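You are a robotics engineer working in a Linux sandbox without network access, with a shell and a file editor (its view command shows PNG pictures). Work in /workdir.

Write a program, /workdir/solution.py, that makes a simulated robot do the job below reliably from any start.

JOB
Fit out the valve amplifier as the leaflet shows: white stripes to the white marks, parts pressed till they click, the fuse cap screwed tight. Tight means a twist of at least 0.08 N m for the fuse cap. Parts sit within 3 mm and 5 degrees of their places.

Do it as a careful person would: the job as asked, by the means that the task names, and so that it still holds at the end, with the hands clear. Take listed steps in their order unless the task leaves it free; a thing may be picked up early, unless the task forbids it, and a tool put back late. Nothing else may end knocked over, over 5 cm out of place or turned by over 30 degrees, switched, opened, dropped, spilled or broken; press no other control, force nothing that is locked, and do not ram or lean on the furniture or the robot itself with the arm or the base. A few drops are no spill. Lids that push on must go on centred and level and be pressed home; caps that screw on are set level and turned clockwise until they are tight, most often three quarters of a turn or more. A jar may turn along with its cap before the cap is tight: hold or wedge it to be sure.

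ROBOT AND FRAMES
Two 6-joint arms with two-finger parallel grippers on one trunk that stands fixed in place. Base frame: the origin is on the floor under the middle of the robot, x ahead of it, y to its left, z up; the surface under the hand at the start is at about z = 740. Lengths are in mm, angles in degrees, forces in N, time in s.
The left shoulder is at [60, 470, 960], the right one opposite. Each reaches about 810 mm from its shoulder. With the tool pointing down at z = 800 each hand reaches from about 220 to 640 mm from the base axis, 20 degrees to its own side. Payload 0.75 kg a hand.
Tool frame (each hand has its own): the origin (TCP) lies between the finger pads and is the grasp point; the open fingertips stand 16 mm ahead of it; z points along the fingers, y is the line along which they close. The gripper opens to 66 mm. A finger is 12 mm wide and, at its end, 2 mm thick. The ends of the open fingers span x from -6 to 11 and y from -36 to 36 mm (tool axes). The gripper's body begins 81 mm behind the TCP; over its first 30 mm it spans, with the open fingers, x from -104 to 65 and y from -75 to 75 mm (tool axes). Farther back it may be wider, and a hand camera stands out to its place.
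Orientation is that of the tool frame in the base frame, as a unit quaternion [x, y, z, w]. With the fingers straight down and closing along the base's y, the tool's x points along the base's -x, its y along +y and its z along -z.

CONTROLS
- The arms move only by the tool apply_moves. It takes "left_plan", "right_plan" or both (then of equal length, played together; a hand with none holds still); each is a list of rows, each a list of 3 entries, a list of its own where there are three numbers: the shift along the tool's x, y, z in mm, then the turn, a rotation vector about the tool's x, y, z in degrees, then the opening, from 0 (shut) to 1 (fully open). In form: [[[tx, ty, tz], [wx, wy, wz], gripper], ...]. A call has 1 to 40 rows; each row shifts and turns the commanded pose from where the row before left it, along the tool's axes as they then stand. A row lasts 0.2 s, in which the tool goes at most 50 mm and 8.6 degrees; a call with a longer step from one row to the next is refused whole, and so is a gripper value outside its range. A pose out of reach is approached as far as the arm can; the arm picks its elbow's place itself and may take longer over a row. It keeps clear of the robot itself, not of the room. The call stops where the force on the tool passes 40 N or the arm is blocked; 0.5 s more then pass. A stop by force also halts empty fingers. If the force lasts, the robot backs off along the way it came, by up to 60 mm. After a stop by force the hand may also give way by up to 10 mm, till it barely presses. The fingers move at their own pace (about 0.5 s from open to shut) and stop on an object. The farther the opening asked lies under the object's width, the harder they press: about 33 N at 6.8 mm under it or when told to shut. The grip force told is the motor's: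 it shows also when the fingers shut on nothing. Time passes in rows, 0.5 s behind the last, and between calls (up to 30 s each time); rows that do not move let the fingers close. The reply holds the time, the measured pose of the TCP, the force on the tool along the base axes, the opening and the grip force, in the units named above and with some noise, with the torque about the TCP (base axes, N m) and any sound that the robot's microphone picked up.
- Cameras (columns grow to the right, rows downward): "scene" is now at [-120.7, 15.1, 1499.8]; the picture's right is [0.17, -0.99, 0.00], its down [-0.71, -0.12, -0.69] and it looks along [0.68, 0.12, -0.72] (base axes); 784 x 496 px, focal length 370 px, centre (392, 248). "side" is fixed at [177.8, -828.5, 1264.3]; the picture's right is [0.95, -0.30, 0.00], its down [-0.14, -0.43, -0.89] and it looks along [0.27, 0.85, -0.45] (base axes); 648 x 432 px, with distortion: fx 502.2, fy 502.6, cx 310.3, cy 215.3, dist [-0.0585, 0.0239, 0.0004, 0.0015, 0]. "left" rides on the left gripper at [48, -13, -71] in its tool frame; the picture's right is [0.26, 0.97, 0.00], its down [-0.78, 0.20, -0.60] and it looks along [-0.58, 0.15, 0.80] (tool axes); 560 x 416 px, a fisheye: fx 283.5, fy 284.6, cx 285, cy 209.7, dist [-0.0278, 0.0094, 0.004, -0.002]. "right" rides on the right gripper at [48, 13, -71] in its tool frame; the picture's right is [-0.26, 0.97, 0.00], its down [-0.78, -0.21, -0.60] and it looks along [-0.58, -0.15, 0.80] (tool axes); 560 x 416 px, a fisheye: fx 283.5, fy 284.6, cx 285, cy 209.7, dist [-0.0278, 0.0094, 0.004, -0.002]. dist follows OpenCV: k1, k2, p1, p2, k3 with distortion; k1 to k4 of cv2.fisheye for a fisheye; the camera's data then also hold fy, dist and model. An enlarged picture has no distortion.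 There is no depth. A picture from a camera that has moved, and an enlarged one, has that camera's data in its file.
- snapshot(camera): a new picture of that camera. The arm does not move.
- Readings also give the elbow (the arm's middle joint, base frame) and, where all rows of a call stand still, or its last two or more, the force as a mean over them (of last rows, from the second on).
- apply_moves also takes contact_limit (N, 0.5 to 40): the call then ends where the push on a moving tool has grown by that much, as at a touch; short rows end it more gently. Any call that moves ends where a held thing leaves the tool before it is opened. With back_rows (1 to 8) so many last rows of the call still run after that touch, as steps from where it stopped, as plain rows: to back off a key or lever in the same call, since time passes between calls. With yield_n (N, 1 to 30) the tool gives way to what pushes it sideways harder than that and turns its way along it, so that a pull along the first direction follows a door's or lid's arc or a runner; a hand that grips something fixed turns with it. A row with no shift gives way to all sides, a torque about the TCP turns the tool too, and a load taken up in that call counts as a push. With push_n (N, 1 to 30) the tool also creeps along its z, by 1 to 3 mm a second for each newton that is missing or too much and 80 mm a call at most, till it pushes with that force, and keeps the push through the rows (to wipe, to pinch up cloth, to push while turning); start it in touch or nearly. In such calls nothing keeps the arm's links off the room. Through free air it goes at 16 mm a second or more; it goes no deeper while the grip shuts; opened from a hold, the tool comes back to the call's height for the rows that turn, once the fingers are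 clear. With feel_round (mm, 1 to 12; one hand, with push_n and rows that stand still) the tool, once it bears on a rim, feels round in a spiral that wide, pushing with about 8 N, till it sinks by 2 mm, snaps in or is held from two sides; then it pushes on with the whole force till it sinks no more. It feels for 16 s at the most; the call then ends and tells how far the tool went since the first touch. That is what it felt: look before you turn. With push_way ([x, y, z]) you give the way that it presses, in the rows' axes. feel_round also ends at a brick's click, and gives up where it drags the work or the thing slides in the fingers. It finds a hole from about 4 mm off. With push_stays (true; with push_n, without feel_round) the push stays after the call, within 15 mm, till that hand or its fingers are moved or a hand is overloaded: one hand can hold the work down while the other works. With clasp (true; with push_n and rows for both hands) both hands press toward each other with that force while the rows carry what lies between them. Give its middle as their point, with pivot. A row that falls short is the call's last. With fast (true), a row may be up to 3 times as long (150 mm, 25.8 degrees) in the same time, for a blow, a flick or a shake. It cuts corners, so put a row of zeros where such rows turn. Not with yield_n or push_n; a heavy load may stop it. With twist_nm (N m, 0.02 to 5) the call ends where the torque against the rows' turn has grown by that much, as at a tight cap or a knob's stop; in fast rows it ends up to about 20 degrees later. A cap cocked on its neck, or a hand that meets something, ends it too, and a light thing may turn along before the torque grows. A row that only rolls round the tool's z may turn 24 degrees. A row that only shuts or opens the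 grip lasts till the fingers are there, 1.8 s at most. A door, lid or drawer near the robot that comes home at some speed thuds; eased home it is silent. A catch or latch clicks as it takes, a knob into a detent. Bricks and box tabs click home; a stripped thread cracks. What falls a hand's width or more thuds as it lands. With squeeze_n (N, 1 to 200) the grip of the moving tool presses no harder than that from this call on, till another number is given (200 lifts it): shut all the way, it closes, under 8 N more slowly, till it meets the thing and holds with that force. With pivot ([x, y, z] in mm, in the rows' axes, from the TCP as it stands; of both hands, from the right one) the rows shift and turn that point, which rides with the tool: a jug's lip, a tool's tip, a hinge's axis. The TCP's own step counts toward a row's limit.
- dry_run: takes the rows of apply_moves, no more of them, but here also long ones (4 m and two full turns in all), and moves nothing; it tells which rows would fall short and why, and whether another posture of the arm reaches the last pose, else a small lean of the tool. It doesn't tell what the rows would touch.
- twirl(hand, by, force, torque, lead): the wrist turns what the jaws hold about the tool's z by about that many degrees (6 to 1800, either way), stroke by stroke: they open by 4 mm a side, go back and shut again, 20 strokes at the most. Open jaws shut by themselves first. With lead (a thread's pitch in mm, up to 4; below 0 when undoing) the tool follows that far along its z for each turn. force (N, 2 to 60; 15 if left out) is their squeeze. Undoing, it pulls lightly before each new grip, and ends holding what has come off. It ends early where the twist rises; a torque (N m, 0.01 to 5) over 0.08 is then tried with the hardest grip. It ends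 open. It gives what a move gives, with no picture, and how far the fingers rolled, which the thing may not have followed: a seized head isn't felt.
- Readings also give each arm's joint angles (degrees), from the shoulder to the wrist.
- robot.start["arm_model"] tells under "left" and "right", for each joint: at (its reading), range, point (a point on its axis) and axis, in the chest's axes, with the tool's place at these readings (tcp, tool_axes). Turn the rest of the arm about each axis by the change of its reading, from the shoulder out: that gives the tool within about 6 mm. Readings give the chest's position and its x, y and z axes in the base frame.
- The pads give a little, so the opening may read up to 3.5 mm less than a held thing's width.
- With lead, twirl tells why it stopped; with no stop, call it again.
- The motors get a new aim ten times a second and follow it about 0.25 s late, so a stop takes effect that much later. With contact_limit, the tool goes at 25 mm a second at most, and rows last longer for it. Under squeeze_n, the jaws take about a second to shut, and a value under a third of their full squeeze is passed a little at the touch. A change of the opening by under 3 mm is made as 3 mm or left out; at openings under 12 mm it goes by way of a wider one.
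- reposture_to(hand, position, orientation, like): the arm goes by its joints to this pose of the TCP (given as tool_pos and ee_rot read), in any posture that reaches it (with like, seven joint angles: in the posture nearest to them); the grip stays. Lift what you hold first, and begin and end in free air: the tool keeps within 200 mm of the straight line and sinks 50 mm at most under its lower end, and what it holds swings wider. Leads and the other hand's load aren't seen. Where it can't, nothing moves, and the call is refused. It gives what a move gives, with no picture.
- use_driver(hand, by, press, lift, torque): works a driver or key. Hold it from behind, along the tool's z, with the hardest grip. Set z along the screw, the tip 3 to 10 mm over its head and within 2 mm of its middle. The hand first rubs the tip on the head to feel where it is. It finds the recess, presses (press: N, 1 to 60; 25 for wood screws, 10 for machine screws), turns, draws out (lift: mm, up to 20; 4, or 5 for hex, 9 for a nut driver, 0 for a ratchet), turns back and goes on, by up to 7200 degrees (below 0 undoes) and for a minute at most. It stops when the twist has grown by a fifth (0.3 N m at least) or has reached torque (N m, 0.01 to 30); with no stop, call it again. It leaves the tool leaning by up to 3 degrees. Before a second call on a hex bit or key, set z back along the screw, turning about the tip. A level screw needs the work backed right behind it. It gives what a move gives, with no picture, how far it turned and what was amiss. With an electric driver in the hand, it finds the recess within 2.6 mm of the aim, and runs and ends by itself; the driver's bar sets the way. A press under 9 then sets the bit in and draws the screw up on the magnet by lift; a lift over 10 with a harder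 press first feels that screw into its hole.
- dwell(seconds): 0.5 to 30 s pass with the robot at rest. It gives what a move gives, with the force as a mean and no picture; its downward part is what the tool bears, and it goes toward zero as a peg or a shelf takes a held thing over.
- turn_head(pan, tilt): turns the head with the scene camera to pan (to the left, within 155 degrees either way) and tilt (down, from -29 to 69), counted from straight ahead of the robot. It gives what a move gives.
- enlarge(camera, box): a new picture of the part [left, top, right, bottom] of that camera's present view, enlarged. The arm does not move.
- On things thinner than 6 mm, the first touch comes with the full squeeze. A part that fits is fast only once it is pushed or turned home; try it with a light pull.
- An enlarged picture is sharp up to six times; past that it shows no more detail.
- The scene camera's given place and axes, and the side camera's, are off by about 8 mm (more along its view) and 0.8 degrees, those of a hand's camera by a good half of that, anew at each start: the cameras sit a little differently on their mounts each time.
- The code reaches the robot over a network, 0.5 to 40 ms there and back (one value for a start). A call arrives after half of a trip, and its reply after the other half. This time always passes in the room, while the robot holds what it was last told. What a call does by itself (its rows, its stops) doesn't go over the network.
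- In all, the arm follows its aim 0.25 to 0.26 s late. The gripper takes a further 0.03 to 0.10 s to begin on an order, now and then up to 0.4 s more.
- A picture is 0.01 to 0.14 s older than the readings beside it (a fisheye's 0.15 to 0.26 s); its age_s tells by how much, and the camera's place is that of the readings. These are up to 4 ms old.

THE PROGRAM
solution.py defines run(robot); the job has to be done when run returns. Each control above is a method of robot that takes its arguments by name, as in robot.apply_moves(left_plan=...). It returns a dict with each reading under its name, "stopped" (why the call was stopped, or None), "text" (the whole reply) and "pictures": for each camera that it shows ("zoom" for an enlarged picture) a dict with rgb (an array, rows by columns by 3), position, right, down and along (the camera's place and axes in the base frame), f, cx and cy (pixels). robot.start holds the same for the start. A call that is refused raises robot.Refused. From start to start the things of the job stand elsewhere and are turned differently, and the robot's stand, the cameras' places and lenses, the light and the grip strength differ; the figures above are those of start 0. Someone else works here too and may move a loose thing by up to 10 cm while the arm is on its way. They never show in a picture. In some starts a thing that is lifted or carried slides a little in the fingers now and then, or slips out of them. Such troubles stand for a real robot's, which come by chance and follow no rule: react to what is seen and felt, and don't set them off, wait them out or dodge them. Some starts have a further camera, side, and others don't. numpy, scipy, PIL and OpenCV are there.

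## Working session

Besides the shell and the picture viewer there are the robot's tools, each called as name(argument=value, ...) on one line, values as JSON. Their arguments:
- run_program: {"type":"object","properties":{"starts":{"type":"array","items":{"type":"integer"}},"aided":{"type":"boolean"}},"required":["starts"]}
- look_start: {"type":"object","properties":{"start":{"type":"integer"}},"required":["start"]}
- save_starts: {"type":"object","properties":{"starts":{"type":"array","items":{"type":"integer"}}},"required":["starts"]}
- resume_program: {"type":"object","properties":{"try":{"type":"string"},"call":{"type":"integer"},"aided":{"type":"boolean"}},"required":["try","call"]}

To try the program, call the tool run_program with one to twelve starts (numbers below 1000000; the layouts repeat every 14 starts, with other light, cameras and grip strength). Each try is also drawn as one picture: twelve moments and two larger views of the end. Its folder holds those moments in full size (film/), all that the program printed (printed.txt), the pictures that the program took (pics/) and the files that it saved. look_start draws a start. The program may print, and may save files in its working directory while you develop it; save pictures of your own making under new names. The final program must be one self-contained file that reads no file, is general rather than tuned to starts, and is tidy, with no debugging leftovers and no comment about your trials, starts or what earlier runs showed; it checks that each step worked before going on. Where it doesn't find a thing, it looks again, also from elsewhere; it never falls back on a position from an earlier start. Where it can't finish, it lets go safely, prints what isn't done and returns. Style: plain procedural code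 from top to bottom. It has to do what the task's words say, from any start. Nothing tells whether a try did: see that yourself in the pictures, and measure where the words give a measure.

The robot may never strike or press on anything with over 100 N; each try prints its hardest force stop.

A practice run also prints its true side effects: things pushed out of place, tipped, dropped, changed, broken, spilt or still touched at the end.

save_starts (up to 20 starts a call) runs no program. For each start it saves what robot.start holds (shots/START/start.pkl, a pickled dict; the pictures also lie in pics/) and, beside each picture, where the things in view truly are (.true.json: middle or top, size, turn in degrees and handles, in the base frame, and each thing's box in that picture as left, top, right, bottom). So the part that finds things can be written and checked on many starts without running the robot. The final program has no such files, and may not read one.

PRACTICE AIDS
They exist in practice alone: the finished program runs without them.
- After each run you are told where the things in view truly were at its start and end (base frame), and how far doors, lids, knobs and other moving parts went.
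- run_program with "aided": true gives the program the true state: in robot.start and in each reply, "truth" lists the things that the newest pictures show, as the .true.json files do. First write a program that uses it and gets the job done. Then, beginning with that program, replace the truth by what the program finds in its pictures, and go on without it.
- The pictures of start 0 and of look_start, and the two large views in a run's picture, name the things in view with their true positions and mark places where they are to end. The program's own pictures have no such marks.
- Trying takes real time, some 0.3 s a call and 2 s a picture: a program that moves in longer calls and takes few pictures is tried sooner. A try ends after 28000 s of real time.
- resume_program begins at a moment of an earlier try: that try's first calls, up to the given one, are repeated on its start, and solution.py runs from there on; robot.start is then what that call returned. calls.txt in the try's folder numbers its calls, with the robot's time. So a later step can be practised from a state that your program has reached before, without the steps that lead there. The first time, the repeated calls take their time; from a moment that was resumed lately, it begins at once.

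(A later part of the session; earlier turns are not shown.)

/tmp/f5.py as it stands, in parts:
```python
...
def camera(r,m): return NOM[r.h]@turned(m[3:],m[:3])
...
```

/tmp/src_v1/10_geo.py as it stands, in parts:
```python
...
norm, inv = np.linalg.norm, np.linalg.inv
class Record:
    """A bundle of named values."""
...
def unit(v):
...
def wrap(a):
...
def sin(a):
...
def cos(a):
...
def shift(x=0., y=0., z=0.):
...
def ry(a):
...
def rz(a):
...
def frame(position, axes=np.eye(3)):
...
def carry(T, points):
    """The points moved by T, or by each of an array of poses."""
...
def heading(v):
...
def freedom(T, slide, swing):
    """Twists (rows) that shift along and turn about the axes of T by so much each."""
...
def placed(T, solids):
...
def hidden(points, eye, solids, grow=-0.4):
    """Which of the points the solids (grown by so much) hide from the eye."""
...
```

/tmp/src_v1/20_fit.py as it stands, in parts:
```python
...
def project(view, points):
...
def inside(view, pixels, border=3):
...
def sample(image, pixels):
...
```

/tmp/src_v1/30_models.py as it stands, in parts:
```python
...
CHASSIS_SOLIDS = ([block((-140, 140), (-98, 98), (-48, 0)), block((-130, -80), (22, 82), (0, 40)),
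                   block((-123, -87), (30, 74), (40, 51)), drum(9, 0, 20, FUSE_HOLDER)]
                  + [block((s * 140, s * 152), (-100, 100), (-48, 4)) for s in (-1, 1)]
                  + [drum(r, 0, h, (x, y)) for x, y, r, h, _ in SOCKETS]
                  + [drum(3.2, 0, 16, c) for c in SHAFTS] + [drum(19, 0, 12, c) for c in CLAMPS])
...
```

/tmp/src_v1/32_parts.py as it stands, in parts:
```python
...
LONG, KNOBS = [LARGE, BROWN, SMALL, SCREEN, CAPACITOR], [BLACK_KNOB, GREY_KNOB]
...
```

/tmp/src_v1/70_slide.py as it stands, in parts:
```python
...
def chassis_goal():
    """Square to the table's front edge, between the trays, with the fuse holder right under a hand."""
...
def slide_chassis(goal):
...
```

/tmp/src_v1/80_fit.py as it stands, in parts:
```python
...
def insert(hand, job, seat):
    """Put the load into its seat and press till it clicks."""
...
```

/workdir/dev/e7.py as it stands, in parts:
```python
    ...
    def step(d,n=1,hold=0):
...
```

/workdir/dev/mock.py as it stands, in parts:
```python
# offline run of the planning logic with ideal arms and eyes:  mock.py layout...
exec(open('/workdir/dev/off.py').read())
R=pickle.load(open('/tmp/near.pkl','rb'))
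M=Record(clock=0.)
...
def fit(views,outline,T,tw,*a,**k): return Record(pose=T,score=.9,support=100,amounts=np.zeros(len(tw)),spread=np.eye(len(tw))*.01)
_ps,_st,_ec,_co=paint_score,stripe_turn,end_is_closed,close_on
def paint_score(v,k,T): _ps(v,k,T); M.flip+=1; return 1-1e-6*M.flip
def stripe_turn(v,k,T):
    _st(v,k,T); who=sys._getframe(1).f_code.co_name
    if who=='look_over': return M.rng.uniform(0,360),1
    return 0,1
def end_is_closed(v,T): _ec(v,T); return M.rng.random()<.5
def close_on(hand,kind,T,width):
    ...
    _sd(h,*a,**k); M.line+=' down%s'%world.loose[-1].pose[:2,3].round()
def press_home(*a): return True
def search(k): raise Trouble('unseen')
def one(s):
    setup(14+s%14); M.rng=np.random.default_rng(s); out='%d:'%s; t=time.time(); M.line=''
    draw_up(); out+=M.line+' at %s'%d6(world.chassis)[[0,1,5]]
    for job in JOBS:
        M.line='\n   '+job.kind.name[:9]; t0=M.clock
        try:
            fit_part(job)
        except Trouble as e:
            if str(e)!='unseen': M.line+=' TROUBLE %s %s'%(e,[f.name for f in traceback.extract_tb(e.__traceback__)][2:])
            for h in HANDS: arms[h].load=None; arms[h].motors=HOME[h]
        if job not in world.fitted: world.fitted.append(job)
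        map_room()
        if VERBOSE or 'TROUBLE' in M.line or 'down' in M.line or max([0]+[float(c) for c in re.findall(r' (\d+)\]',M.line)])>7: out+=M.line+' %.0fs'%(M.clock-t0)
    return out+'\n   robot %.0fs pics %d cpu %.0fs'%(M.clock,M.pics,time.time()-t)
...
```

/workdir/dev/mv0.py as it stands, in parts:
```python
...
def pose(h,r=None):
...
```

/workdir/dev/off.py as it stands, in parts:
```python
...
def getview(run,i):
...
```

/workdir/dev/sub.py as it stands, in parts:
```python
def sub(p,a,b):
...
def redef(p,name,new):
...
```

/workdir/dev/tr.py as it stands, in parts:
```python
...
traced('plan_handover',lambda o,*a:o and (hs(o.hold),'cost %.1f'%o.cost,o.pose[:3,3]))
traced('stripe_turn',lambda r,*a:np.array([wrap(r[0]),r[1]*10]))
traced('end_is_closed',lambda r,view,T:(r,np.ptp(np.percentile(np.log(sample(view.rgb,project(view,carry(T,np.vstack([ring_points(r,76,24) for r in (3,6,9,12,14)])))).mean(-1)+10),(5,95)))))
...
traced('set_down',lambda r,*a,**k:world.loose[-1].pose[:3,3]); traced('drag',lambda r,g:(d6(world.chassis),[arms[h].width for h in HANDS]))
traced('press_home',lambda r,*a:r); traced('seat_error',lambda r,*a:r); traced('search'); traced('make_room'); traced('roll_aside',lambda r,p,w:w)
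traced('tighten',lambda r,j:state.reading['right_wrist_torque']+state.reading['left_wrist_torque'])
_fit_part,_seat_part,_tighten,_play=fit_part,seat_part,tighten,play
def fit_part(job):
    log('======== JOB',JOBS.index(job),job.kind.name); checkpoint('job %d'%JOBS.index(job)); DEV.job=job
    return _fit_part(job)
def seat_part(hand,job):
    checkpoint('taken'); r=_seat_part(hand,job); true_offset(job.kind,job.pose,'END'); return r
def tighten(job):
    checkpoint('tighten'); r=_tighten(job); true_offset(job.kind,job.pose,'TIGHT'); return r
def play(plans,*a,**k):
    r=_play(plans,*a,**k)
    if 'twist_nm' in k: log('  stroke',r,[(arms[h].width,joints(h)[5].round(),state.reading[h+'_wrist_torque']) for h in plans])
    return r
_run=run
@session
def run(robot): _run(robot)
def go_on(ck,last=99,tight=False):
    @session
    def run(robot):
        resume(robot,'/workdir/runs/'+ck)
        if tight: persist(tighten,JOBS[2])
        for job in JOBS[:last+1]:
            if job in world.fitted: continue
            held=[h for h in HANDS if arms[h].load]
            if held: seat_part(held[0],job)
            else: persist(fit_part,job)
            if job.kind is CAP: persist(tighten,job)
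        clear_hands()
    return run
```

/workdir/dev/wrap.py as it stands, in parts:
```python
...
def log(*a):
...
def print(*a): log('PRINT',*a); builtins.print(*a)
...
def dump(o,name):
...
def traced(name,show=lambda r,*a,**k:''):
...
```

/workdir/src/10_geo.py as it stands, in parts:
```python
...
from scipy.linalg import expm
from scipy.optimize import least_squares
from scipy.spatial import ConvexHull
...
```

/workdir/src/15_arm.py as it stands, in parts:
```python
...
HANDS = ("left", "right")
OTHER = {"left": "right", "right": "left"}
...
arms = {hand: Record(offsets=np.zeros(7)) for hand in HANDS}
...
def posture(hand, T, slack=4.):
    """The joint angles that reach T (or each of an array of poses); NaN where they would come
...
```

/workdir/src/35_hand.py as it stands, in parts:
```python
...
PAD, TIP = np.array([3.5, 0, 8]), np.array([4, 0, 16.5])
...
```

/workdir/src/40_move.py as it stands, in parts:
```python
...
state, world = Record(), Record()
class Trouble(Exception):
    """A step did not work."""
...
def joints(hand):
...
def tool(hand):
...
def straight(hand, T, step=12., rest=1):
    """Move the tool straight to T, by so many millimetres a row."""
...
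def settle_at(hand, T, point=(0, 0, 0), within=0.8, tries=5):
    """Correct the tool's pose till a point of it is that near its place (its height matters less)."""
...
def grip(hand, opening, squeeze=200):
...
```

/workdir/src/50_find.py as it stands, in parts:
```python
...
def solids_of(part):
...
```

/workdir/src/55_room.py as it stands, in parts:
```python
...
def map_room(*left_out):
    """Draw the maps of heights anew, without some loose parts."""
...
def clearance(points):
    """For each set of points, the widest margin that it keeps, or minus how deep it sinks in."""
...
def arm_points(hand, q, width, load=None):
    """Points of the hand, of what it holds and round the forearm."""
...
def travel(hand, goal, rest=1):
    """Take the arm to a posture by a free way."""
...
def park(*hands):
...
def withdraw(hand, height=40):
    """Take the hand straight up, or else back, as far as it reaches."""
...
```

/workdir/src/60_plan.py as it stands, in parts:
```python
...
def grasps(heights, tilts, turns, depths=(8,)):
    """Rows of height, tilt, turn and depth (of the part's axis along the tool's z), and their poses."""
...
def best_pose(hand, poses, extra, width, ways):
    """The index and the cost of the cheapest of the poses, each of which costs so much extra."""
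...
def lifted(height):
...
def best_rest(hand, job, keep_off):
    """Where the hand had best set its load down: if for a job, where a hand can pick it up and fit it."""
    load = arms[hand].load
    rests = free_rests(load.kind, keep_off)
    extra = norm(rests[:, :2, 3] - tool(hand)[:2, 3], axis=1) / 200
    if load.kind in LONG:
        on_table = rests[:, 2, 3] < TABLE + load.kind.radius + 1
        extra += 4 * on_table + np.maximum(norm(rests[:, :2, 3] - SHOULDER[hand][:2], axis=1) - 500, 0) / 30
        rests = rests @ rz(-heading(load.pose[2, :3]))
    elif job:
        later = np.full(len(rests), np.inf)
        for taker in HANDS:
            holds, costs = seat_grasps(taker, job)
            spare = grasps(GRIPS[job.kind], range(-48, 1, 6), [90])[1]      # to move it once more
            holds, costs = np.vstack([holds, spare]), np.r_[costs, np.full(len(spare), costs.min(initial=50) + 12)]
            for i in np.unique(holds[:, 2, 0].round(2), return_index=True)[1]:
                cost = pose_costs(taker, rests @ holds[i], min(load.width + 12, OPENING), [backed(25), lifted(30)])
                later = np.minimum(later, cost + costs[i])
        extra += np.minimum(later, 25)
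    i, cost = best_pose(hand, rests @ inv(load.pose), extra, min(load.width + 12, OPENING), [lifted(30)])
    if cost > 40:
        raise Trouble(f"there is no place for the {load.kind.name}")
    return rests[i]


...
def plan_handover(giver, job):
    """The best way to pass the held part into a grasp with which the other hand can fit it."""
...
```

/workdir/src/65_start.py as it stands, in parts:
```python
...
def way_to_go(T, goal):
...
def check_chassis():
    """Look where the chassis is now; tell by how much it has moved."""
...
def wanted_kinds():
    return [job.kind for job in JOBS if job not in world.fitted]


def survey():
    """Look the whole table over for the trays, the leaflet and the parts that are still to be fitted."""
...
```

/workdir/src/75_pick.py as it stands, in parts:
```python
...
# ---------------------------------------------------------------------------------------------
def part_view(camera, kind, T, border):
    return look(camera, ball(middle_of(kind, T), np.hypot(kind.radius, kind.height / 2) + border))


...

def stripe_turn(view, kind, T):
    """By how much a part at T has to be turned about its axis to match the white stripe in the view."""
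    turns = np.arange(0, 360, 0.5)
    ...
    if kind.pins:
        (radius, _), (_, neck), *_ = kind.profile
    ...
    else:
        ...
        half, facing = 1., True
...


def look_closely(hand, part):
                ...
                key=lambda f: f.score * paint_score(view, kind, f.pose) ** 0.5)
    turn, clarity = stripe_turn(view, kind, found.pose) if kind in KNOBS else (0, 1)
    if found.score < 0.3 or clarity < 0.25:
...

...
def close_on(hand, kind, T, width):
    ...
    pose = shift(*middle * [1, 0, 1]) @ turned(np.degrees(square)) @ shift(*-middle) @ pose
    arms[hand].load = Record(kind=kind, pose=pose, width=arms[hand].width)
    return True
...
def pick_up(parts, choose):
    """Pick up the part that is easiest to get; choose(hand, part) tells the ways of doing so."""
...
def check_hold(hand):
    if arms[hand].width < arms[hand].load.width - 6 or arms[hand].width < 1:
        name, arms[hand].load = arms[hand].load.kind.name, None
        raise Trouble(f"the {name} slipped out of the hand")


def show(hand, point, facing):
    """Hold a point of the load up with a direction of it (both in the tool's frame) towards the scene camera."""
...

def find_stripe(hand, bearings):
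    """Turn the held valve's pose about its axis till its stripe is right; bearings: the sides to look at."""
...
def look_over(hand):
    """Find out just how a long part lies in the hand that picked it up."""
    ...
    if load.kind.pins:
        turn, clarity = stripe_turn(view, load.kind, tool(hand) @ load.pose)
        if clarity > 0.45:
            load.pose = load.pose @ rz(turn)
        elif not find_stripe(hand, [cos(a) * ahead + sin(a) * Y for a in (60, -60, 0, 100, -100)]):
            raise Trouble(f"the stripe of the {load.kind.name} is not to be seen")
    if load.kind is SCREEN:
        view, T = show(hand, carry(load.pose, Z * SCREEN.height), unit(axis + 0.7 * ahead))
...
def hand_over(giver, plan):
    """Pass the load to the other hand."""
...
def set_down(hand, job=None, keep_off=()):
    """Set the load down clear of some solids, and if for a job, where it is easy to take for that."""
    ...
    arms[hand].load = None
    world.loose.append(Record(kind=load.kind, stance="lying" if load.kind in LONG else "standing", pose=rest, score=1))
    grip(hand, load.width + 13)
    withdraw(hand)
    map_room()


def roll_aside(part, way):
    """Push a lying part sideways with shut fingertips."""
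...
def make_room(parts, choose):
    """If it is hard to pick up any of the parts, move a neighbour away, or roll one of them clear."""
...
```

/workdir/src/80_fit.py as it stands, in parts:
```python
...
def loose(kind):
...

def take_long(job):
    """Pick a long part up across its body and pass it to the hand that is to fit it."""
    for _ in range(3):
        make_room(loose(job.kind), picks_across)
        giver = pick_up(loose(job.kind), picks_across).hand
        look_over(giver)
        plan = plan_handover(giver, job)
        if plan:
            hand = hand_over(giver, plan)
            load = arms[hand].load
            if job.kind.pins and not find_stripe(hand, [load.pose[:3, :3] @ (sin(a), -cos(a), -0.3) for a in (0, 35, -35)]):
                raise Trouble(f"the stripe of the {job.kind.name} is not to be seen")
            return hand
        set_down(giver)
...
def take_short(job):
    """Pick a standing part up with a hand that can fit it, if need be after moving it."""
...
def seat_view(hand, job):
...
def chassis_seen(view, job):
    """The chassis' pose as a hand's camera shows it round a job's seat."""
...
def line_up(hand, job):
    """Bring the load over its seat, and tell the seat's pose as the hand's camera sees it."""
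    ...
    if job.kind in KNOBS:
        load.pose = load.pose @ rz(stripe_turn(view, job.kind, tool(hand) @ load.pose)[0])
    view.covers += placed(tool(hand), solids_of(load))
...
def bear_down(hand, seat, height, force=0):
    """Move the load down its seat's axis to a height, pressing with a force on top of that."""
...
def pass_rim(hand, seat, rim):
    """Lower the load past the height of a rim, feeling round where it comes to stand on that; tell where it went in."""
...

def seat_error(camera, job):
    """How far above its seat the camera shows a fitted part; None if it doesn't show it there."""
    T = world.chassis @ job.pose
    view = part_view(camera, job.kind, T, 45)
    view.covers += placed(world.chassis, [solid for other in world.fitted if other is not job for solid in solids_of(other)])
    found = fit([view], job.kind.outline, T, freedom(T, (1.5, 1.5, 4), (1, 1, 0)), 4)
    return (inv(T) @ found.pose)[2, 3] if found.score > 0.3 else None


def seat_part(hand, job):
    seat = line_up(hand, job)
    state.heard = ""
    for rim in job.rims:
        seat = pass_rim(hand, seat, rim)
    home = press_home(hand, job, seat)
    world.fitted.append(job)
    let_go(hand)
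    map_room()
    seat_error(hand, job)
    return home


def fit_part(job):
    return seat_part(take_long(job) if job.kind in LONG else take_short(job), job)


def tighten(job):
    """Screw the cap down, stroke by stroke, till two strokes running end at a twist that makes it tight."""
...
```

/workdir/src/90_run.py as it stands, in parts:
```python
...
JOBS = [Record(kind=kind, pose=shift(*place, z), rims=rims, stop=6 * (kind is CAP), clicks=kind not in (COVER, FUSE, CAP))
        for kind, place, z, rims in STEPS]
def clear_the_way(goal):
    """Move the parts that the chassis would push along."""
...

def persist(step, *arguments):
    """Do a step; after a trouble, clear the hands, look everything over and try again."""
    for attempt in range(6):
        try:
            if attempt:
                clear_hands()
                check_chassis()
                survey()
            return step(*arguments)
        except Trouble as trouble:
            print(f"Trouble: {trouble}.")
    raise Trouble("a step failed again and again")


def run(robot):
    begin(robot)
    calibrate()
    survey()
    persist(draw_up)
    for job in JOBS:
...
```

View /workdir/view/a.png

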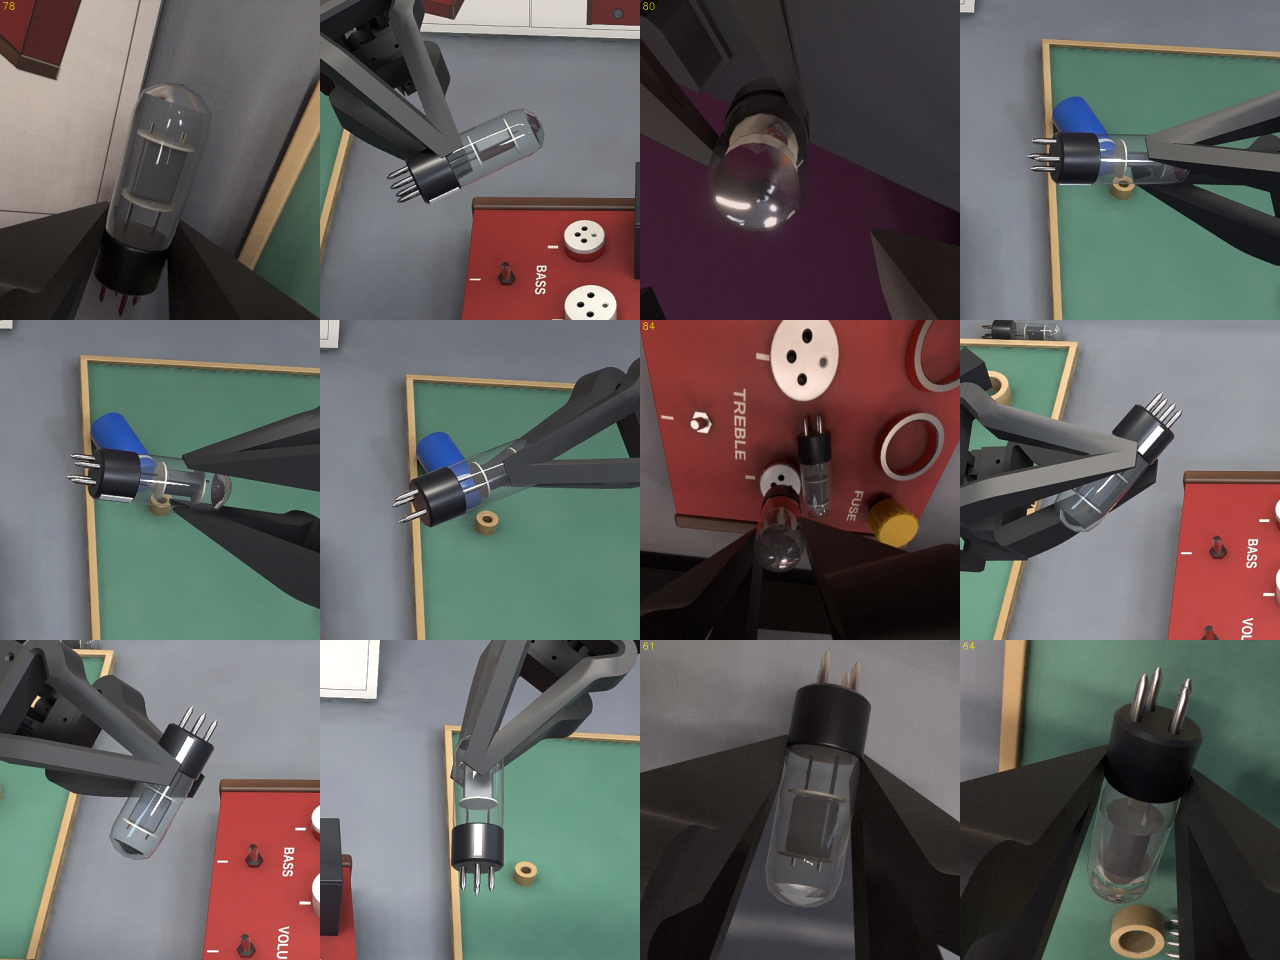

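```bash
cd /workdir; for s in 2 8 9 13; do echo == $s; grep -E "seat_error|TRUE|bear_down|press_home|drag|choose_h|check_chassis \[" runs/020_start$s/out.txt | awk '/TRUE END fuse cap/{print; exit} {print}' | cut -c1-170; done
```

```text
== 2
  74.5 #44 choose_handles [] [('left', array([-105.,  -18.,   12.]), 39, 1.3), ('right', array([118.,  62.,  14.]), 0, 0.3)] cpu 0.1
 119.5 #62 drag [] (array([393. ,  28.9, 788. ,   0. ,   0. , 179.8]), [27.9, 17.8]) cpu 0.1
 133.0 #69 check_chassis [] (np.float64(3.3), array([391.7,  28.5, 788. ,   0. ,   0. , 179.2])) cpu 0.5
 170.4 #89 bear_down ['right', 43] (array([-0.2,  0.2, 40.3,  0.1,  0. ,  0.2]), 'F', array([12.1,  8.9,  6.4]), 'w', 57.3) cpu 0.0
 176.9 #95 bear_down ['right', 32] (array([-0. ,  0.1, 32.5,  0.1,  0.1,  0.4]), 'F', array([3.3, 2.3, 2.4]), 'w', 57.3) cpu 0.0
 181.2 #96 bear_down ['right', -2] (array([-0. , -1.2,  1.1, -0.1, -0.1,  0.4]), 'F', array([1.9, 2.2, 5. ]), 'w', 57.3) cpu 0.0
 182.3 #97 bear_down ['right', -2, 5] (array([-0.1, -0.9,  0.5,  0.3,  0.3,  0.1]), 'F', array([ 9.7,  8.7, 10.8]), 'w', 57.3) cpu 0.0
 183.2 #98 bear_down ['right', np.float64(0.4)] (array([ 0.1, -0.2,  1.1,  0. , -0. ,  0.3]), 'F', array([11. ,  8.9, -4. ]), 'w', 57.3) cpu 0.0
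 183.2 #98 press_home ['right'] True cpu 0.0
 185.7 #101   fit v33 right seat_error score 0.73 sup 72 moved [ 0.   0.7  1.1  0.4  0.2 -0. ]
 185.7 #101 seat_error ['right'] 1.11 cpu 0.1
 185.7 #102 TRUE END transformer cover foot [0.1 0.2 0. ] yaw -180.00 tilt 0
 207.7 #116 bear_down ['right', 12] (array([ 0.4,  0.3, 11.9,  0.1,  0.2,  0.2]), 'F', array([ 0. , -0.3,  3.1]), 'w', 5.0) cpu 0.0
 209.8 #117 bear_down ['right', -2] (array([ 0.2,  0.2, -1.7, -0.1,  0.1,  0. ]), 'F', array([1.1, 2.1, 7.5]), 'w', 5.0) cpu 0.0
 210.8 #118 bear_down ['right', np.float64(-1.8)] (array([ 0.2,  0.3, -1.6,  0. , -0.2, -0. ]), 'F', array([ -5.2, -10.2,   2.5]), 'w', 5.0) cpu 0.0
 210.8 #118 press_home ['right'] True cpu 0.0
 213.2 #121   fit v36 right seat_error score 0.53 sup 29 moved [ 0.5  1.7 -0.2  0.1 -0.4  0. ]
 213.2 #121 seat_error ['right'] -0.16 cpu 0.1
 213.2 #122 TRUE END fuse foot [-0.1  0.1  0. ] yaw -29.00 tilt 0
 236.1 #135 bear_down ['right', 12] (array([ 0. ,  0.1, 12.6, -0.1, -0. ,  0.2]), 'F', array([0.9, 1.5, 3.6]), 'w', 24.8) cpu 0.0
 237.8 #136 bear_down ['right', 4] (array([ 0.2,  0.4,  6.1, -0. ,  0.1, -0.2]), 'F', array([ 0. , -0.1,  9.6]), 'w', 24.6) cpu 0.0
 238.8 #137 bear_down ['right', np.float64(6.0)] (array([ 0.3,  0.5,  6.2,  0.3, -0.1, -0. ]), 'F', array([-2.5, -5.5,  2.3]), 'w', 24.4) cpu 0.0
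 238.8 #137 press_home ['right'] True cpu 0.0
 241.0 #140   fit v39 right seat_error score 0.64 sup 29 moved [ 0.   1.3  5.7  0.7 -0.8 -0. ]
 241.0 #140 seat_error ['right'] 5.67 cpu 0.1
 241.0 #141 TRUE END fuse cap foot [-0.  -0.9  6.5] yaw 9.00 tilt 0
== 8
 110.6 #55 choose_handles [] [('left', array([-105.,  -18.,   12.]), 7, 0.5), ('right', array([105., -18.,  12.]), 7, 0.3)] cpu 0.1
 141.4 #73 drag [] (array([343.7,  26.5, 788. ,  -0. ,  -0. , -90.5]), [28.8, 28.8]) cpu 0.1
 153.4 #80 check_chassis [] (np.float64(2.0), array([343.2,  25.2, 788. ,  -0. ,  -0. , -90.7])) cpu 0.5
 219.0 #116 bear_down ['left', 43] (array([-2. , -1. , 41.3, -0.4,  0.3, -0.1]), 'F', array([-5.5,  3.7,  0.3]), 'w', 57.3) cpu 0.0
 225.3 #122 bear_down ['left', 32] (array([ 0.2,  0.7, 32.5, -0.1, -0.3, -0.3]), 'F', array([ 1. , -1.3,  1.6]), 'w', 57.3) cpu 0.0
 229.6 #123 bear_down ['left', -2] (array([ 0.9,  0.1, -0.4,  0.1, -0.2, -0.3]), 'F', array([ 1.9, -2.2,  5.5]), 'w', 57.3) cpu 0.0
 230.5 #124 bear_down ['left', np.float64(-0.5)] (array([ 0.1, -0.4, -0.1,  0. ,  0.2, -0. ]), 'F', array([ 2.2, -4.2, -6. ]), 'w', 57.3) cpu 0.0
 230.5 #124 press_home ['left'] True cpu 0.0
 232.7 #127   fit v35 left seat_error score 0.68 sup 67 moved [ 0.8 -0.5 -0.2  0.2 -0.1 -0. ]
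 232.7 #127 seat_error ['left'] -0.24 cpu 0.2
 232.7 #128 TRUE END transformer cover foot [0. 0. 0.] yaw 0.00 tilt 0
 260.6 #143 bear_down ['right', 12] (array([-2.2,  2.4, 20.6,  0.6,  0.6,  0. ]), 'F', array([-0.1, -0.3, 14.4]), 'w', 5.0) cpu 0.0
 267.1 #149 bear_down ['right', 12] (array([ 0.3, -1.8, 13.4, -0.4, -0.2,  0.1]), 'F', array([0.2, 0.4, 4. ]), 'w', 5.0) cpu 0.0
 269.4 #150 bear_down ['right', -2] (array([-0.1, -1.5,  0.9, -0.4, -0.1,  0.1]), 'F', array([-0.9, -0.6,  7.4]), 'w', 5.0) cpu 0.0
 270.3 #151 bear_down ['right', np.float64(0.8)] (array([-0. , -1.2,  1.1, -0.1, -0.2, -0. ]), 'F', array([ 4.3,  5. , -4.4]), 'w', 5.0) cpu 0.0
 270.3 #151 press_home ['right'] True cpu 0.0
 272.8 #154   fit v38 right seat_error score 0.49 sup 26 moved [ 0.2  0.4  1.9 -0.5  0.1  0. ]
 272.8 #154 seat_error ['right'] 1.86 cpu 0.2
 272.8 #155 TRUE END fuse foot [0. 0. 0.] yaw -96.00 tilt 0
 293.6 #169 bear_down ['right', 12] (array([-0.7,  0.5, 11.7, -0.1,  0. , -0. ]), 'F', array([1.4, 0.5, 2.7]), 'w', 24.8) cpu 0.0
 295.1 #170 bear_down ['right', 4] (array([-1.2,  0.1,  6.5,  0.1,  0.2, -0.2]), 'F', array([1.7, 1.2, 9.9]), 'w', 24.6) cpu 0.0
 296.1 #171 bear_down ['right', np.float64(6.4)] (array([-1.1, -0.1,  6.5,  0.1,  0.2,  0.1]), 'F', array([-0.5, -0.7,  3. ]), 'w', 24.6) cpu 0.0
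 296.1 #171 press_home ['right'] True cpu 0.0
 298.5 #174   fit v41 right seat_error score 0.72 sup 34 moved [-0.4 -0.7  7.7 -0.   0.9 -0. ]
 298.5 #174 seat_error ['right'] 7.66 cpu 0.1
 298.5 #175 TRUE END fuse cap foot [0.  0.  6.5] yaw -86.00 tilt 0
== 9
  74.7 #44 choose_handles [] [('left', array([-40., -12.,  12.]), 31, 1.6), ('right', array([118.,  62.,  14.]), 7, 0.5)] cpu 0.1
 116.6 #60 drag [] (array([ 396.4,   26.4,  788. ,   -0. ,   -0. , -179.7]), [37.0, 17.8]) cpu 0.1
 130.9 #67 check_chassis [] (np.float64(7.7), array([396.4,  25. , 788. ,   0. ,   0. , 178.2])) cpu 0.5
 166.4 #87 bear_down ['right', 43] (array([-0.1, -0.6, 43.7,  0.1, -0.1,  0.2]), 'F', array([3.8, 2.1, 1.7]), 'w', 57.3) cpu 0.0
 171.1 #91 bear_down ['right', 32] (array([-1.6, -1.3, 39.7, -0.6,  0.3, -0.3]), 'F', array([ 2.5,  2.2, 10.9]), 'w', 57.3) cpu 0.0
 177.4 #97 bear_down ['right', 32] (array([-0.2, -0. , 32. ,  0. ,  0.1, -0.2]), 'F', array([2.1, 1.3, 2. ]), 'w', 57.3) cpu 0.0
 181.8 #98 bear_down ['right', -2] (array([-1.3, -0.4,  0.2, -0.1,  0.3,  0.1]), 'F', array([ 1. , -1.4,  5.1]), 'w', 57.3) cpu 0.0
 182.7 #99 bear_down ['right', np.float64(0.1)] (array([-0.7,  0. ,  1.5, -0.3,  0.2, -0.2]), 'F', array([16.4, 13.1, -4.7]), 'w', 57.3) cpu 0.0
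 182.7 #99 press_home ['right'] True cpu 0.0
 186.0 #102   fit v33 right seat_error score 0.67 sup 67 moved [-0.1  0.5  1.   0.2  0.2 -0. ]
 186.0 #102 seat_error ['right'] 1.02 cpu 0.1
 186.0 #103 TRUE END transformer cover foot [0.1 0.4 0. ] yaw -180.00 tilt 0
 209.0 #118 bear_down ['right', 12] (array([ 0. ,  0.6, 13.1,  0. ,  0.2,  0.2]), 'F', array([0.7, 0.8, 3.1]), 'w', 5.2) cpu 0.0
 211.3 #119 bear_down ['right', -2] (array([-0. ,  0.2,  0.3, -0.1, -0.1, -0.2]), 'F', array([-1.1, -0.7,  7. ]), 'w', 5.2) cpu 0.0
 212.2 #120 bear_down ['right', np.float64(0.2)] (array([ 0.3, -0.1,  0.2,  0. , -0.1,  0.3]), 'F', array([ 5.3,  8.9, -4.5]), 'w', 5.2) cpu 0.0
 212.2 #120 press_home ['right'] True cpu 0.0
 215.5 #123   fit v36 right seat_error score 0.45 sup 22 moved [ 0.4  0.4  1.4 -1.2 -0.5  0. ]
 215.5 #123 seat_error ['right'] 1.41 cpu 0.1
 215.5 #124 TRUE END fuse foot [-0.1  0.2  0. ] yaw -28.00 tilt 0
 241.9 #140 bear_down ['right', 12] (array([-0.7, -0.6, 12.5, -0.2,  0.2,  0. ]), 'F', array([0.2, 2.8, 3.5]), 'w', 24.8) cpu 0.0
 243.6 #141 bear_down ['right', 4] (array([ 0.3,  0.9,  6.7,  0.4, -0.1,  0. ]), 'F', array([-2.3, -3.6,  8. ]), 'w', 24.8) cpu 0.0
 244.6 #142 bear_down ['right', np.float64(6.6)] (array([ 0.4,  0.8,  6.5,  0.2, -0.1, -0. ]), 'F', array([ 4.9,  9.3, -2. ]), 'w', 24.8) cpu 0.0
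 244.6 #142 press_home ['right'] True cpu 0.0
 247.6 #145   fit v39 right seat_error score 0.59 sup 27 moved [ 0.1  1.1  9.   0.4 -0.7 -0. ]
 247.6 #145 seat_error ['right'] 8.96 cpu 0.1
 247.6 #146 TRUE END fuse cap foot [-0.1  0.2  5.5] yaw -150.00 tilt 0
== 13
  75.9 #44 choose_handles [] [('left', array([-40., -12.,  13.]), 39, 1.4), ('right', array([118.,  62.,  14.]), 15, 0.4)] cpu 0.1
 120.8 #62 drag [] (array([ 394.6,   26.7,  788. ,   -0. ,   -0. , -179.7]), [29.6, 17.8]) cpu 0.1
 135.8 #70 check_chassis [] (np.float64(7.4), array([ 392.8,   28.6,  788. ,   -0. ,   -0. , -178.2])) cpu 0.4
 172.5 #90 bear_down ['right', 43] (array([-1.4,  0.3, 40.5, -0. ,  0.2,  0. ]), 'F', array([7.6, 6.3, 1. ]), 'w', 57.3) cpu 0.0
 177.3 #94 bear_down ['right', 32] (array([-1.6, -2.3, 40. , -0.5,  0.3, -0. ]), 'F', array([-5.3, -5.6,  5.7]), 'w', 57.3) cpu 0.0
 181.1 #97 bear_down ['right', 32] (array([-2.2, -2. , 39.3, -1. ,  0.2, -0.7]), 'F', array([ 8.2,  6.8, 10. ]), 'w', 57.3) cpu 0.0
 187.8 #103 bear_down ['right', 32] (array([-2.5, -1.9, 40. , -0.9,  0.5,  0. ]), 'F', array([1.8, 0.3, 7.2]), 'w', 57.3) cpu 0.0
 194.4 #109 bear_down ['right', 32] (array([-0.5, -2.4, 39.3, -0.9,  0. , -0. ]), 'F', array([ 0.5, -1.2, 10.2]), 'w', 57.3) cpu 0.0
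 201.1 #115 bear_down ['right', 32] (array([-0.6, -2.4, 39.7, -0.6,  0.2, -0. ]), 'F', array([3.8, 1.7, 7.5]), 'w', 57.3) cpu 0.0
 207.4 #121 bear_down ['right', 32] (array([-0.9, -1.5, 39.3, -0.8, -0. , -0.2]), 'F', array([ 4.4,  1.7, 10.6]), 'w', 57.3) cpu 0.0
 211.3 #124 bear_down ['right', 32] (array([ 0.4, -1.1, 32.8, -0.2, -0.1,  0. ]), 'F', array([1.8, 1.3, 2. ]), 'w', 57.3) cpu 0.0
 215.6 #125 bear_down ['right', -2] (array([ 0.4, -0.2,  0.6, -0.2, -0.2,  0.1]), 'F', array([-7.4, -5.8,  4.4]), 'w', 57.3) cpu 0.0
 216.5 #126 bear_down ['right', np.float64(0.5)] (array([ 0.5, -0.7,  1.1,  0.2,  0.2, -0.2]), 'F', array([18.5, 15.2, -4.2]), 'w', 57.3) cpu 0.0
 216.5 #126 press_home ['right'] True cpu 0.0
 218.8 #129   fit v33 right seat_error score 0.80 sup 82 moved [ 0.8 -0.8 -0.8  0.1 -0.1 -0. ]
 218.8 #129 seat_error ['right'] -0.78 cpu 0.1
 218.8 #130 TRUE END transformer cover foot [0.8 0.7 0. ] yaw 179.00 tilt 0
 244.3 #145 bear_down ['right', 12] (array([ 1.8, -0.2, 12.2,  0.1, -0.3,  0. ]), 'F', array([-1.8, -0.9,  3.1]), 'w', 5.0) cpu 0.0
 246.6 #146 bear_down ['right', -2] (array([ 2.2, -1. ,  3.3,  0.1, -0.3,  0.1]), 'F', array([-2.2, -1.7, 13.6]), 'w', 5.0) cpu 0.0
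 247.9 #147 bear_down ['right', np.float64(-1.7), 5] (array([ 2.2, -1.3,  3.2, -0.3, -0. ,  0.2]), 'F', array([-3.6, -4.2, 16.9]), 'w', 5.0) cpu 0.0
 249.3 #148 bear_down ['right', np.float64(-1.8), 10] (array([ 2.3, -1.4,  3.1, -0.3, -0. ,  0.2]), 'F', array([-0.8,  1.6, 22.9]), 'w', 5.0) cpu 0.0
 250.6 #149 bear_down ['right', np.float64(-1.9), 16] (array([ 2.3, -1.5,  2.8, -0.3, -0. ,  0.2]), 'F', array([-0.7,  1.2, 28.5]), 'w', 5.0) cpu 0.0
 251.9 #150 bear_down ['right', -2, 22] (array([ 2.5, -1.4,  2.3, -0.3, -0. ,  0.2]), 'F', array([-1.5, -0.1, 29.6]), 'w', 5.0) cpu 0.0
 253.3 #151 bear_down ['right', -2, 28] (array([ 2.7, -0.6, -1.4, -0.3, -0.5, -0. ]), 'F', array([ 0.5,  2.1, 36.3]), 'w', 5.0) cpu 0.0
 254.2 #152 bear_down ['right', np.float64(-1.5)] (array([ 2.5, -0.8, -1.1,  0.2, -0.3, -0. ]), 'F', array([-4.1, -6. ,  3. ]), 'w', 5.0) cpu 0.0
 254.2 #152 press_home ['right'] True cpu 0.0
 256.7 #155   fit v36 right seat_error score 0.52 sup 27 moved [ 0.1 -0.3  1.5  0.2 -0.1 -0. ]
 256.7 #155 seat_error ['right'] 1.47 cpu 0.1
 256.7 #156 TRUE END fuse foot [ 0.2 -0.1  0. ] yaw -94.00 tilt 0
 281.4 #171 bear_down ['right', 12] (array([-0.2, -0.2, 12.2,  0.1,  0.1,  0.3]), 'F', array([0.8, 1.2, 3.3]), 'w', 24.2) cpu 0.0
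 283.1 #172 bear_down ['right', 4] (array([ 0.2,  0.2,  5.8,  0.2, -0.2,  0. ]), 'F', array([ 0.1,  1.4, 10.9]), 'w', 24.2) cpu 0.0
 284.0 #173 bear_down ['right', np.float64(5.7)] (array([ 0.2,  0.3,  5.9,  0.2, -0.1,  0.1]), 'F', array([ 4.9, 11.5, -3.6]), 'w', 24.2) cpu 0.0
 284.0 #173 press_home ['right'] True cpu 0.0
 286.5 #176   fit v39 right seat_error score 0.77 sup 37 moved [-0.1 -0.6  8.2  0.3  0.7 -0. ]
 286.5 #176 seat_error ['right'] 8.24 cpu 0.1
 286.5 #177 TRUE END fuse cap foot [ 0.2 -0.1  5.5] yaw 134.00 tilt 0
```

```bash
cd /workdir; export OMP_NUM_THREADS=1 OPENBLAS_NUM_THREADS=1; cat > /tmp/e.py <<'EOF'
import sys; sys.path.insert(0,'/workdir/dev')
from sub import *
# ---- stripes
redef('src/75_pick.py','stripe_turn','''
def stripe_signs(view, kind, T):
    """For each turn of a part at T about its axis: how clearly, and how squarely, the view shows its stripe there."""
    out, side = (np.column_stack([sin(TURNS + a), -cos(TURNS + a), 0 * TURNS]) for a in (0, 90))
    if kind.pins:
        (radius, _), (_, neck), *_ = kind.profile
        middles = np.array([(radius + 0.3) * out + z * Z for z in np.linspace(0.25, 0.75, 7) * neck])
        half, facing = 1.5, (unit((carry(inv(T), view.camera[:3, 3]) - middles[3]) * [1, 1, 0]) * out).sum(1) > 0.5
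    else:
        middles = np.array([r * out + (kind.height + 0.2) * Z for r in np.linspace(0.35, 0.8, 7) * kind.radius])
        half, facing = 1., True
    points = carry(T, middles + np.array([-1.6, -0.6, 0, 0.6, 1.6])[:, None, None, None] * half * side)
    light = np.log(sample(view.rgb, project(view, points)).min(-1) + 15)
    steps = np.median([light[1:4].min(0) - light[[0, 4]].mean(0), light[[1, 3]].sum(0) - light[[0, 4]].sum(0)], axis=1)
    covered = hidden(points[:, 3].reshape(-1, 3), view.camera[:3, 3], view.covers, 0.5).reshape(5, -1).any(0)
    return np.where(facing & ~covered & inside(view, project(view, points[2, 3])), steps, np.nan)


def stripe_turn(signs, views=2):
    """The turn at which the stripe is most likely, and how clear that is. A gleam moves from view to view, so
    it takes so many views to be sure; without any sign of it, the stripe is where no view has looked."""
    signs = np.reshape(signs, (-1, 2, len(TURNS)))
    seen, signs = np.isfinite(signs[:, 0]), np.nan_to_num(signs)
    clarity = np.where(seen, maximum_filter1d(signs[:, 0], 21, mode="wrap"), 9).min(0, initial=9)
    clarity = np.minimum(clarity, np.select([seen.sum(0) >= views, seen.any(0)], [9, CLEAR], CLEAR - 0.1))
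    best = np.argmax(clarity + 0.01 * signs[:, 0].sum(0) - 0.001 * gaussian_filter1d(seen.sum(0) * 1., 40, mode="wrap"))
    around = signs[:, 1].sum(0)[(np.arange(-20, 21) + best) % len(TURNS)]
    weights = np.maximum(around - 0.5 * around.max(), 1e-9)
    return TURNS[best] + np.linspace(-10, 10, 41) @ weights / weights.sum(), clarity[best]
''')
sub('src/75_pick.py','''def part_view(''','''TURNS = np.arange(0, 360, 0.5)
CLEAR = 0.35


def part_view(''')
sub('src/10_geo.py','from scipy.optimize','from scipy.ndimage import gaussian_filter1d, maximum_filter1d\nfrom scipy.optimize')
sub('src/75_pick.py','stripe_turn(view, kind, found.pose) if kind in KNOBS','stripe_turn(stripe_signs(view, kind, found.pose), 1) if kind in KNOBS')
redef('src/75_pick.py','find_stripe','''
def find_stripe(hand, sides, signs=()):
    """Show the scene camera some sides of the held valve till its stripe is found; tell whether it was."""
    load, sides, signs = arms[hand].load, list(sides), list(signs)
    while True:
        turn, clarity = stripe_turn(signs)
        side = min(sides, key=lambda side: abs(wrap(side - turn)), default=turn + 180)
        if clarity > CLEAR or abs(wrap(side - turn)) > 70:
            load.pose = load.pose @ rz(turn)
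            return clarity > CLEAR
        sides.remove(side)
        view, T = show(hand, carry(load.pose, 10 * Z), load.pose[:3, :3] @ (sin(side), -cos(side), -0.2))
        signs.append(stripe_signs(view, load.kind, T))
''')
sub('src/75_pick.py','''        turn, clarity = stripe_turn(view, load.kind, tool(hand) @ load.pose)
        if clarity > 0.45:
            load.pose = load.pose @ rz(turn)
        elif not find_stripe(hand, [cos(a) * ahead + sin(a) * Y for a in (60, -60, 0, 100, -100)]):
            raise Trouble(f"the stripe of the {load.kind.name} is not to be seen")
''','''        find_stripe(hand, heading(ahead @ load.pose[:3, :3]) + np.arange(0, 181, 45),
                    [stripe_signs(view, load.kind, tool(hand) @ load.pose)])
''')
sub('src/75_pick.py','Record(kind=kind, pose=pose, width=arms[hand].width)','Record(kind=kind, pose=pose, width=arms[hand].width, tries=0)')
sub('src/75_pick.py','''    world.loose.append(Record(kind=load.kind, stance="lying" if load.kind in LONG else "standing", pose=rest, score=1))
    grip(hand, load.width + 13)
    withdraw(hand)
    map_room()
''','''    world.loose.append(Record(kind=load.kind, stance="lying" if load.kind in LONG else "standing", pose=rest, score=1))
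    grip(hand, load.width + 13)
    withdraw(hand)
    map_room()
    if load.kind in LONG and rest[2, 2] > 0.1:
        survey()
''')
sub('src/60_plan.py','''        rests = rests @ rz(-heading(load.pose[2, :3]))
''','''        slants = np.array([0, 20, 35, 50])        # held by its top, it is let down foot first
        tips = [shift(load.kind.radius, 0, -load.kind.pins / 2) @ ry(-slant) @ shift(-load.kind.radius, 0, load.kind.pins / 2)
                @ rz(spin - heading(load.pose[2, :3])) for slant in slants for spin in (0, 180)]
        rests, extra = (rests[:, None] @ tips).reshape(-1, 4, 4), (extra[:, None] + np.repeat(slants, 2) / 5).ravel()
''')
# ---- fitting
redef('src/80_fit.py','take_long','''
def take_long(job):
    """Pick a long part up across its body and pass it to the hand that is to fit it."""
    for _ in range(3):
        make_room(loose(job.kind), picks_across)
        giver = pick_up(loose(job.kind), picks_across).hand
        look_over(giver)
        plan = plan_handover(giver, job)
        if plan:
            return hand_over(giver, plan)
        set_down(giver)
    raise Trouble(f"the {job.kind.name} can't be passed on")
''')
sub('src/80_fit.py','''    load = arms[hand].load
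    spins = np.array''','''    load = arms[hand].load
    if job.kind.pins and not find_stripe(hand, np.arange(-157.5, 180, 45)):
        raise Trouble(f"the stripe of the {job.kind.name} is not to be seen")
    spins = np.array''')
sub('src/80_fit.py','stripe_turn(view, job.kind, tool(hand) @ load.pose)[0]','stripe_turn(stripe_signs(view, job.kind, tool(hand) @ load.pose), 1)[0]')
redef('src/80_fit.py','press_home','''
def press_home(hand, job, seat, forces):
    """Press the load into its seat, harder and harder, till it clicks or, if it has no click, is down."""
    height = bear_down(hand, seat, job.stop - 2)
    for force in forces:
        if "snap" in state.heard or height < job.stop + (-6 if job.clicks else 1):
            break
        height = bear_down(hand, seat, max(height - 5, job.stop - 4), force)
    bear_down(hand, seat, height - 0.1)


def press_on_top(job):
    """Press a part that stands in its seat home with shut fingertips."""
    rows, holds = grasps([job.kind.height], range(-36, 37, 6), range(0, 360, 15), [TIP[2]])
    poses = world.chassis @ job.pose @ shift(z=8) @ holds
    best = {hand: best_pose(hand, poses, (rows[:, 1] / 12) ** 2, 0, [lifted(35), lifted(-10)]) for hand in HANDS}
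    hand = min(HANDS, key=lambda hand: best[hand][1])
    if best[hand][1] > 40:
        raise Trouble(f"the top of the {job.kind.name} is out of reach")
    park(OTHER[hand])
    grip(hand, 0)
    travel(hand, posture(hand, shift(z=35) @ poses[best[hand][0]], 0), 2)
    seat, hold = chassis_seen(seat_view(hand, job), job) @ job.pose, holds[best[hand][0]]
    straight(hand, seat @ shift(z=job.stop + 10) @ hold, 6)
    settle_at(hand, seat @ shift(z=job.stop + 10) @ hold, TIP)
    arms[hand].load = Record(pose=inv(hold))
    try:
        press_home(hand, job, seat, (8, 14, 20, 25, 29) if job.clicks else (5,))
    finally:
        arms[hand].load = None
    withdraw(hand)
    return hand
''')
redef('src/80_fit.py','let_go','')
redef('src/80_fit.py','seat_error','''
def seat_error(camera, job):
    """How far above its seat the camera shows a fitted part; infinite if it doesn't show it there."""
    T = world.chassis @ job.pose @ shift(z=job.stop)
    view = part_view(camera, job.kind, T, 45)
    view.covers += placed(world.chassis, CHASSIS_SOLIDS + [solid for other in world.fitted if other is not job
                                                           for solid in solids_of(other)])
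    found = fit([view], job.kind.outline, T, freedom(T, (1.5, 1.5, 4), (1, 1, 0)), 4)
    return (inv(T) @ found.pose)[2, 3] if found.score > 0.3 else np.inf
''')
redef('src/80_fit.py','seat_part','''
def seat_part(hand, job):
    """Put the load into its seat, press it in and let go."""
    load = arms[hand].load
    load.tries += 1
    seat = line_up(hand, job)
    state.heard = ""
    for rim in job.rims:
        seat = pass_rim(hand, seat, rim)
    world.fitted.append(job)
    try:
        press_home(hand, job, seat, (5, 10, 15, 20, 25) if job.clicks else (4,))
    finally:
        arms[hand].load = None
        map_room()
    grip(hand, load.width + 10)
    withdraw(hand)
''')
redef('src/80_fit.py','fit_part','''
def fit_part(job):
    """Fit a part and make sure that it is home: by its click, or if it has none, by the look of it."""
    hand = next((hand for hand in HANDS if arms[hand].load), None)
    if job not in world.fitted:
        hand = hand or (take_long(job) if job.kind in LONG else take_short(job))
        seat_part(hand, job)
    for _ in range(3):
        if job.clicks and "snap" in state.heard:
            return
        error = seat_error(hand, job) if hand else np.inf
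        if error > 10:
            park(*HANDS)
            error = seat_error("scene", job)
        if error < 3.5 and not job.clicks:
            return
        if error > 10:
            world.fitted.remove(job)
            raise Trouble(f"the {job.kind.name} is not in its seat")
        hand = press_on_top(job)
    raise Trouble(f"the {job.kind.name} does not go home")
''')
# ---- top level
sub('src/65_start.py','''    return [job.kind for job in JOBS if job not in world.fitted]
''','''    kinds = [job.kind for job in JOBS if job not in world.fitted]
    for arm in arms.values():
        if arm.load:
            kinds.remove(arm.load.kind)
    return kinds
''')
redef('src/90_run.py','draw_up','''
def draw_up(tolerance):
    """Bring the chassis to where the hands can work on it, if it is farther off than that."""
    goal = chassis_goal()
    if way_to_go(world.chassis, goal) > tolerance:
        clear_hands()
        clear_the_way(goal)
        slide_chassis(goal)
        survey()
''')
redef('src/90_run.py','clear_hands','''
def clear_hands(keep=False):
    """Take the hands off whatever they are at and park them; they may keep a part that is ready to be fitted."""
    for hand, arm in arms.items():
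        if not arm.load or arm.width < max(arm.load.width - 6, 1):
            arm.load = None
            grip(hand, arm.width + 12)
    for hand, arm in sorted(arms.items(), key=lambda item: item[1].load is not None):
        for _ in range(3):
            if clearance(arm_points(hand, joints(hand), arm.width, arm.load)[None])[0] < 12:
                withdraw(hand, 35)
        if arm.load and not (keep and 0 < arm.load.tries < 3):
            set_down(hand)
        park(hand)
''')
redef('src/90_run.py','persist','''
def persist(step, *arguments):
    """Do a step; after a trouble, clear the hands, look everything over and try again."""
    for attempt in range(8):
        try:
            if attempt:
                clear_hands(keep=True)
                moved = check_chassis()
                survey()
                if moved > 30 and step is not draw_up:
                    draw_up(60)
            return step(*arguments)
        except Trouble as trouble:
            print(f"Trouble: {trouble}.")
    raise Trouble("a step failed again and again")
''')
sub('src/90_run.py','persist(draw_up)','persist(draw_up, 30)')
EOF
python /tmp/e.py; python - <<'EOF'
s=open('/workdir/dev/tr.py').read()
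s=s.replace("traced('press_home',lambda r,*a:r); ","traced('press_home',lambda r,*a:state.heard); traced('press_on_top'); traced('find_stripe',lambda r,*a:r); ")
s=s.replace("traced('stripe_turn',lambda r,*a:np.array([wrap(r[0]),r[1]*10]))","traced('stripe_turn',lambda r,s,*a:np.array([wrap(r[0]),r[1]*10,len(s)]))")
s=s.replace('''            held=[h for h in HANDS if arms[h].load]
            if held: seat_part(held[0],job)
            else: persist(fit_part,job)
''','''            persist(fit_part,job)
''')
s=s.replace("_run=run\n","""_stripe_signs=stripe_signs
def stripe_signs(view,kind,T):
    dump(dict(T=T,kind=kind,covers=view.covers),'v/%03d_stripe.pkl'%view.id); return _stripe_signs(view,kind,T)
_run=run
""")
open('/workdir/dev/tr.py','w').write(s)
s=open('/workdir/dev/mock.py').read()
s=s.replace('''def stripe_turn(v,k,T):
    _st(v,k,T); who=sys._getframe(1).f_code.co_name
    if who=='look_over': return M.rng.uniform(0,360),1
    return 0,1
''','''def stripe_turn(s,*a):
    _st(s,*a); who=sys._getframe(2).f_code.co_name
    if who=='look_over': return M.rng.uniform(0,360),1
    return 0,(1 if len(s)>1 else 0)
''').replace("def press_home(*a): return True","def press_home(*a): state.heard='snap'").replace("draw_up();","draw_up(30);")
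open('/workdir/dev/mock.py','w').write(s)
EOF
python dev/mock.py v 13 2>&1 | tail -20; cat > /tmp/a.py <<'EOF'
exec(open('/workdir/dev/off.py').read())
for run,ids,h in (('023:13',(81,82,83),'right'),('023:13',(79,),'left'),('022:13',(62,),'left'),('022:13',(65,),'left'),('022:13',(67,),'right')):
    S=[]
    for i in ids:
        v=getview(run,i); L=v.D['loads'][h]; T=v.D['tools'][h]@L.pose
        T=fit([v],L.kind.outline,T,freedom(frame(carry(T, Z * 20)), (3, 3, 3), (1.5, 1.5, 1.5)), 4).pose
        S.append(stripe_signs(v,L.kind,T)); print(run,i,np.isfinite(S[-1][0]).sum()/2,stripe_turn(S[-1],1),stripe_turn(S))
EOF
python /tmp/a.py
```

```text
13: at [398.2  26.9 179.7]
   transform r[z40 t-18 2] 21s
   fuse r[z31 t-0 0] 18s
   fuse cap r[z15 t-0 0] 20s
   capacitor r[z20 t90 0] >[z47 t-6 1] 36s
   capacitor r[z13 t-100 0] >[z47 t-0 1] 41s
   small val l[z19 t-50 10] >None down[504. 297.] l[z18 t-90 0] >[z45 t-30 5] 69s
   small val l[z7 t-100 30] >[z45 t-0 1] 64s
   brown-bas l[z32 t-90 0] >[z57 t-0 1] 52s
   screen l[z38 t100 0] >[z62 t-36 5] 47s
   screen l[z38 t100 0] >[z62 t-0 2] 49s
   large val l[z36 t-100 0] >[z62 t-18 2] 46s
   large val l[z36 t90 0] >[z62 t-6 2] 48s
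   black kno r[z12 t-24 12] down[ 290. -179.] l[z12 t-30 4] 44s
   grey knob r[z12 t-24 12] down[ 290. -154.] l[z12 t-30 3] 47s
   grey knob r[z12 t-24 12] down[ 290. -179.] l[z12 t-30 4] 48s
   robot 687s pics 69 cpu 50s
023:13 81 118.0 (np.float64(4.4797946712698655), np.float64(0.3864893913269043)) (np.float64(4.4797946712698655), np.float64(0.35))
023:13 82 118.0 (np.float64(89.33175322201663), np.float64(0.9244599342346191)) (np.float64(89.33175322201663), np.float64(0.35))
023:13 83 118.5 (np.float64(308.2069313360674), np.float64(0.5657172203063965)) (np.float64(89.33175322201663), np.float64(0.35))
023:13 79 118.0 (np.float64(41.01469690541249), np.float64(0.6372947692871094)) (np.float64(41.01469690541249), np.float64(0.35))
022:13 62 118.0 (np.float64(132.47880932255924), np.float64(1.055131435394287)) (np.float64(132.47880932255924), np.float64(0.35))
022:13 65 103.5 (np.float64(19.511994707117285), np.float64(0.968721866607666)) (np.float64(19.511994707117285), np.float64(0.35))
022:13 67 118.0 (np.float64(0.14560482285280507), np.float64(0.5660157203674316)) (np.float64(0.14560482285280507), np.float64(0.35))
```

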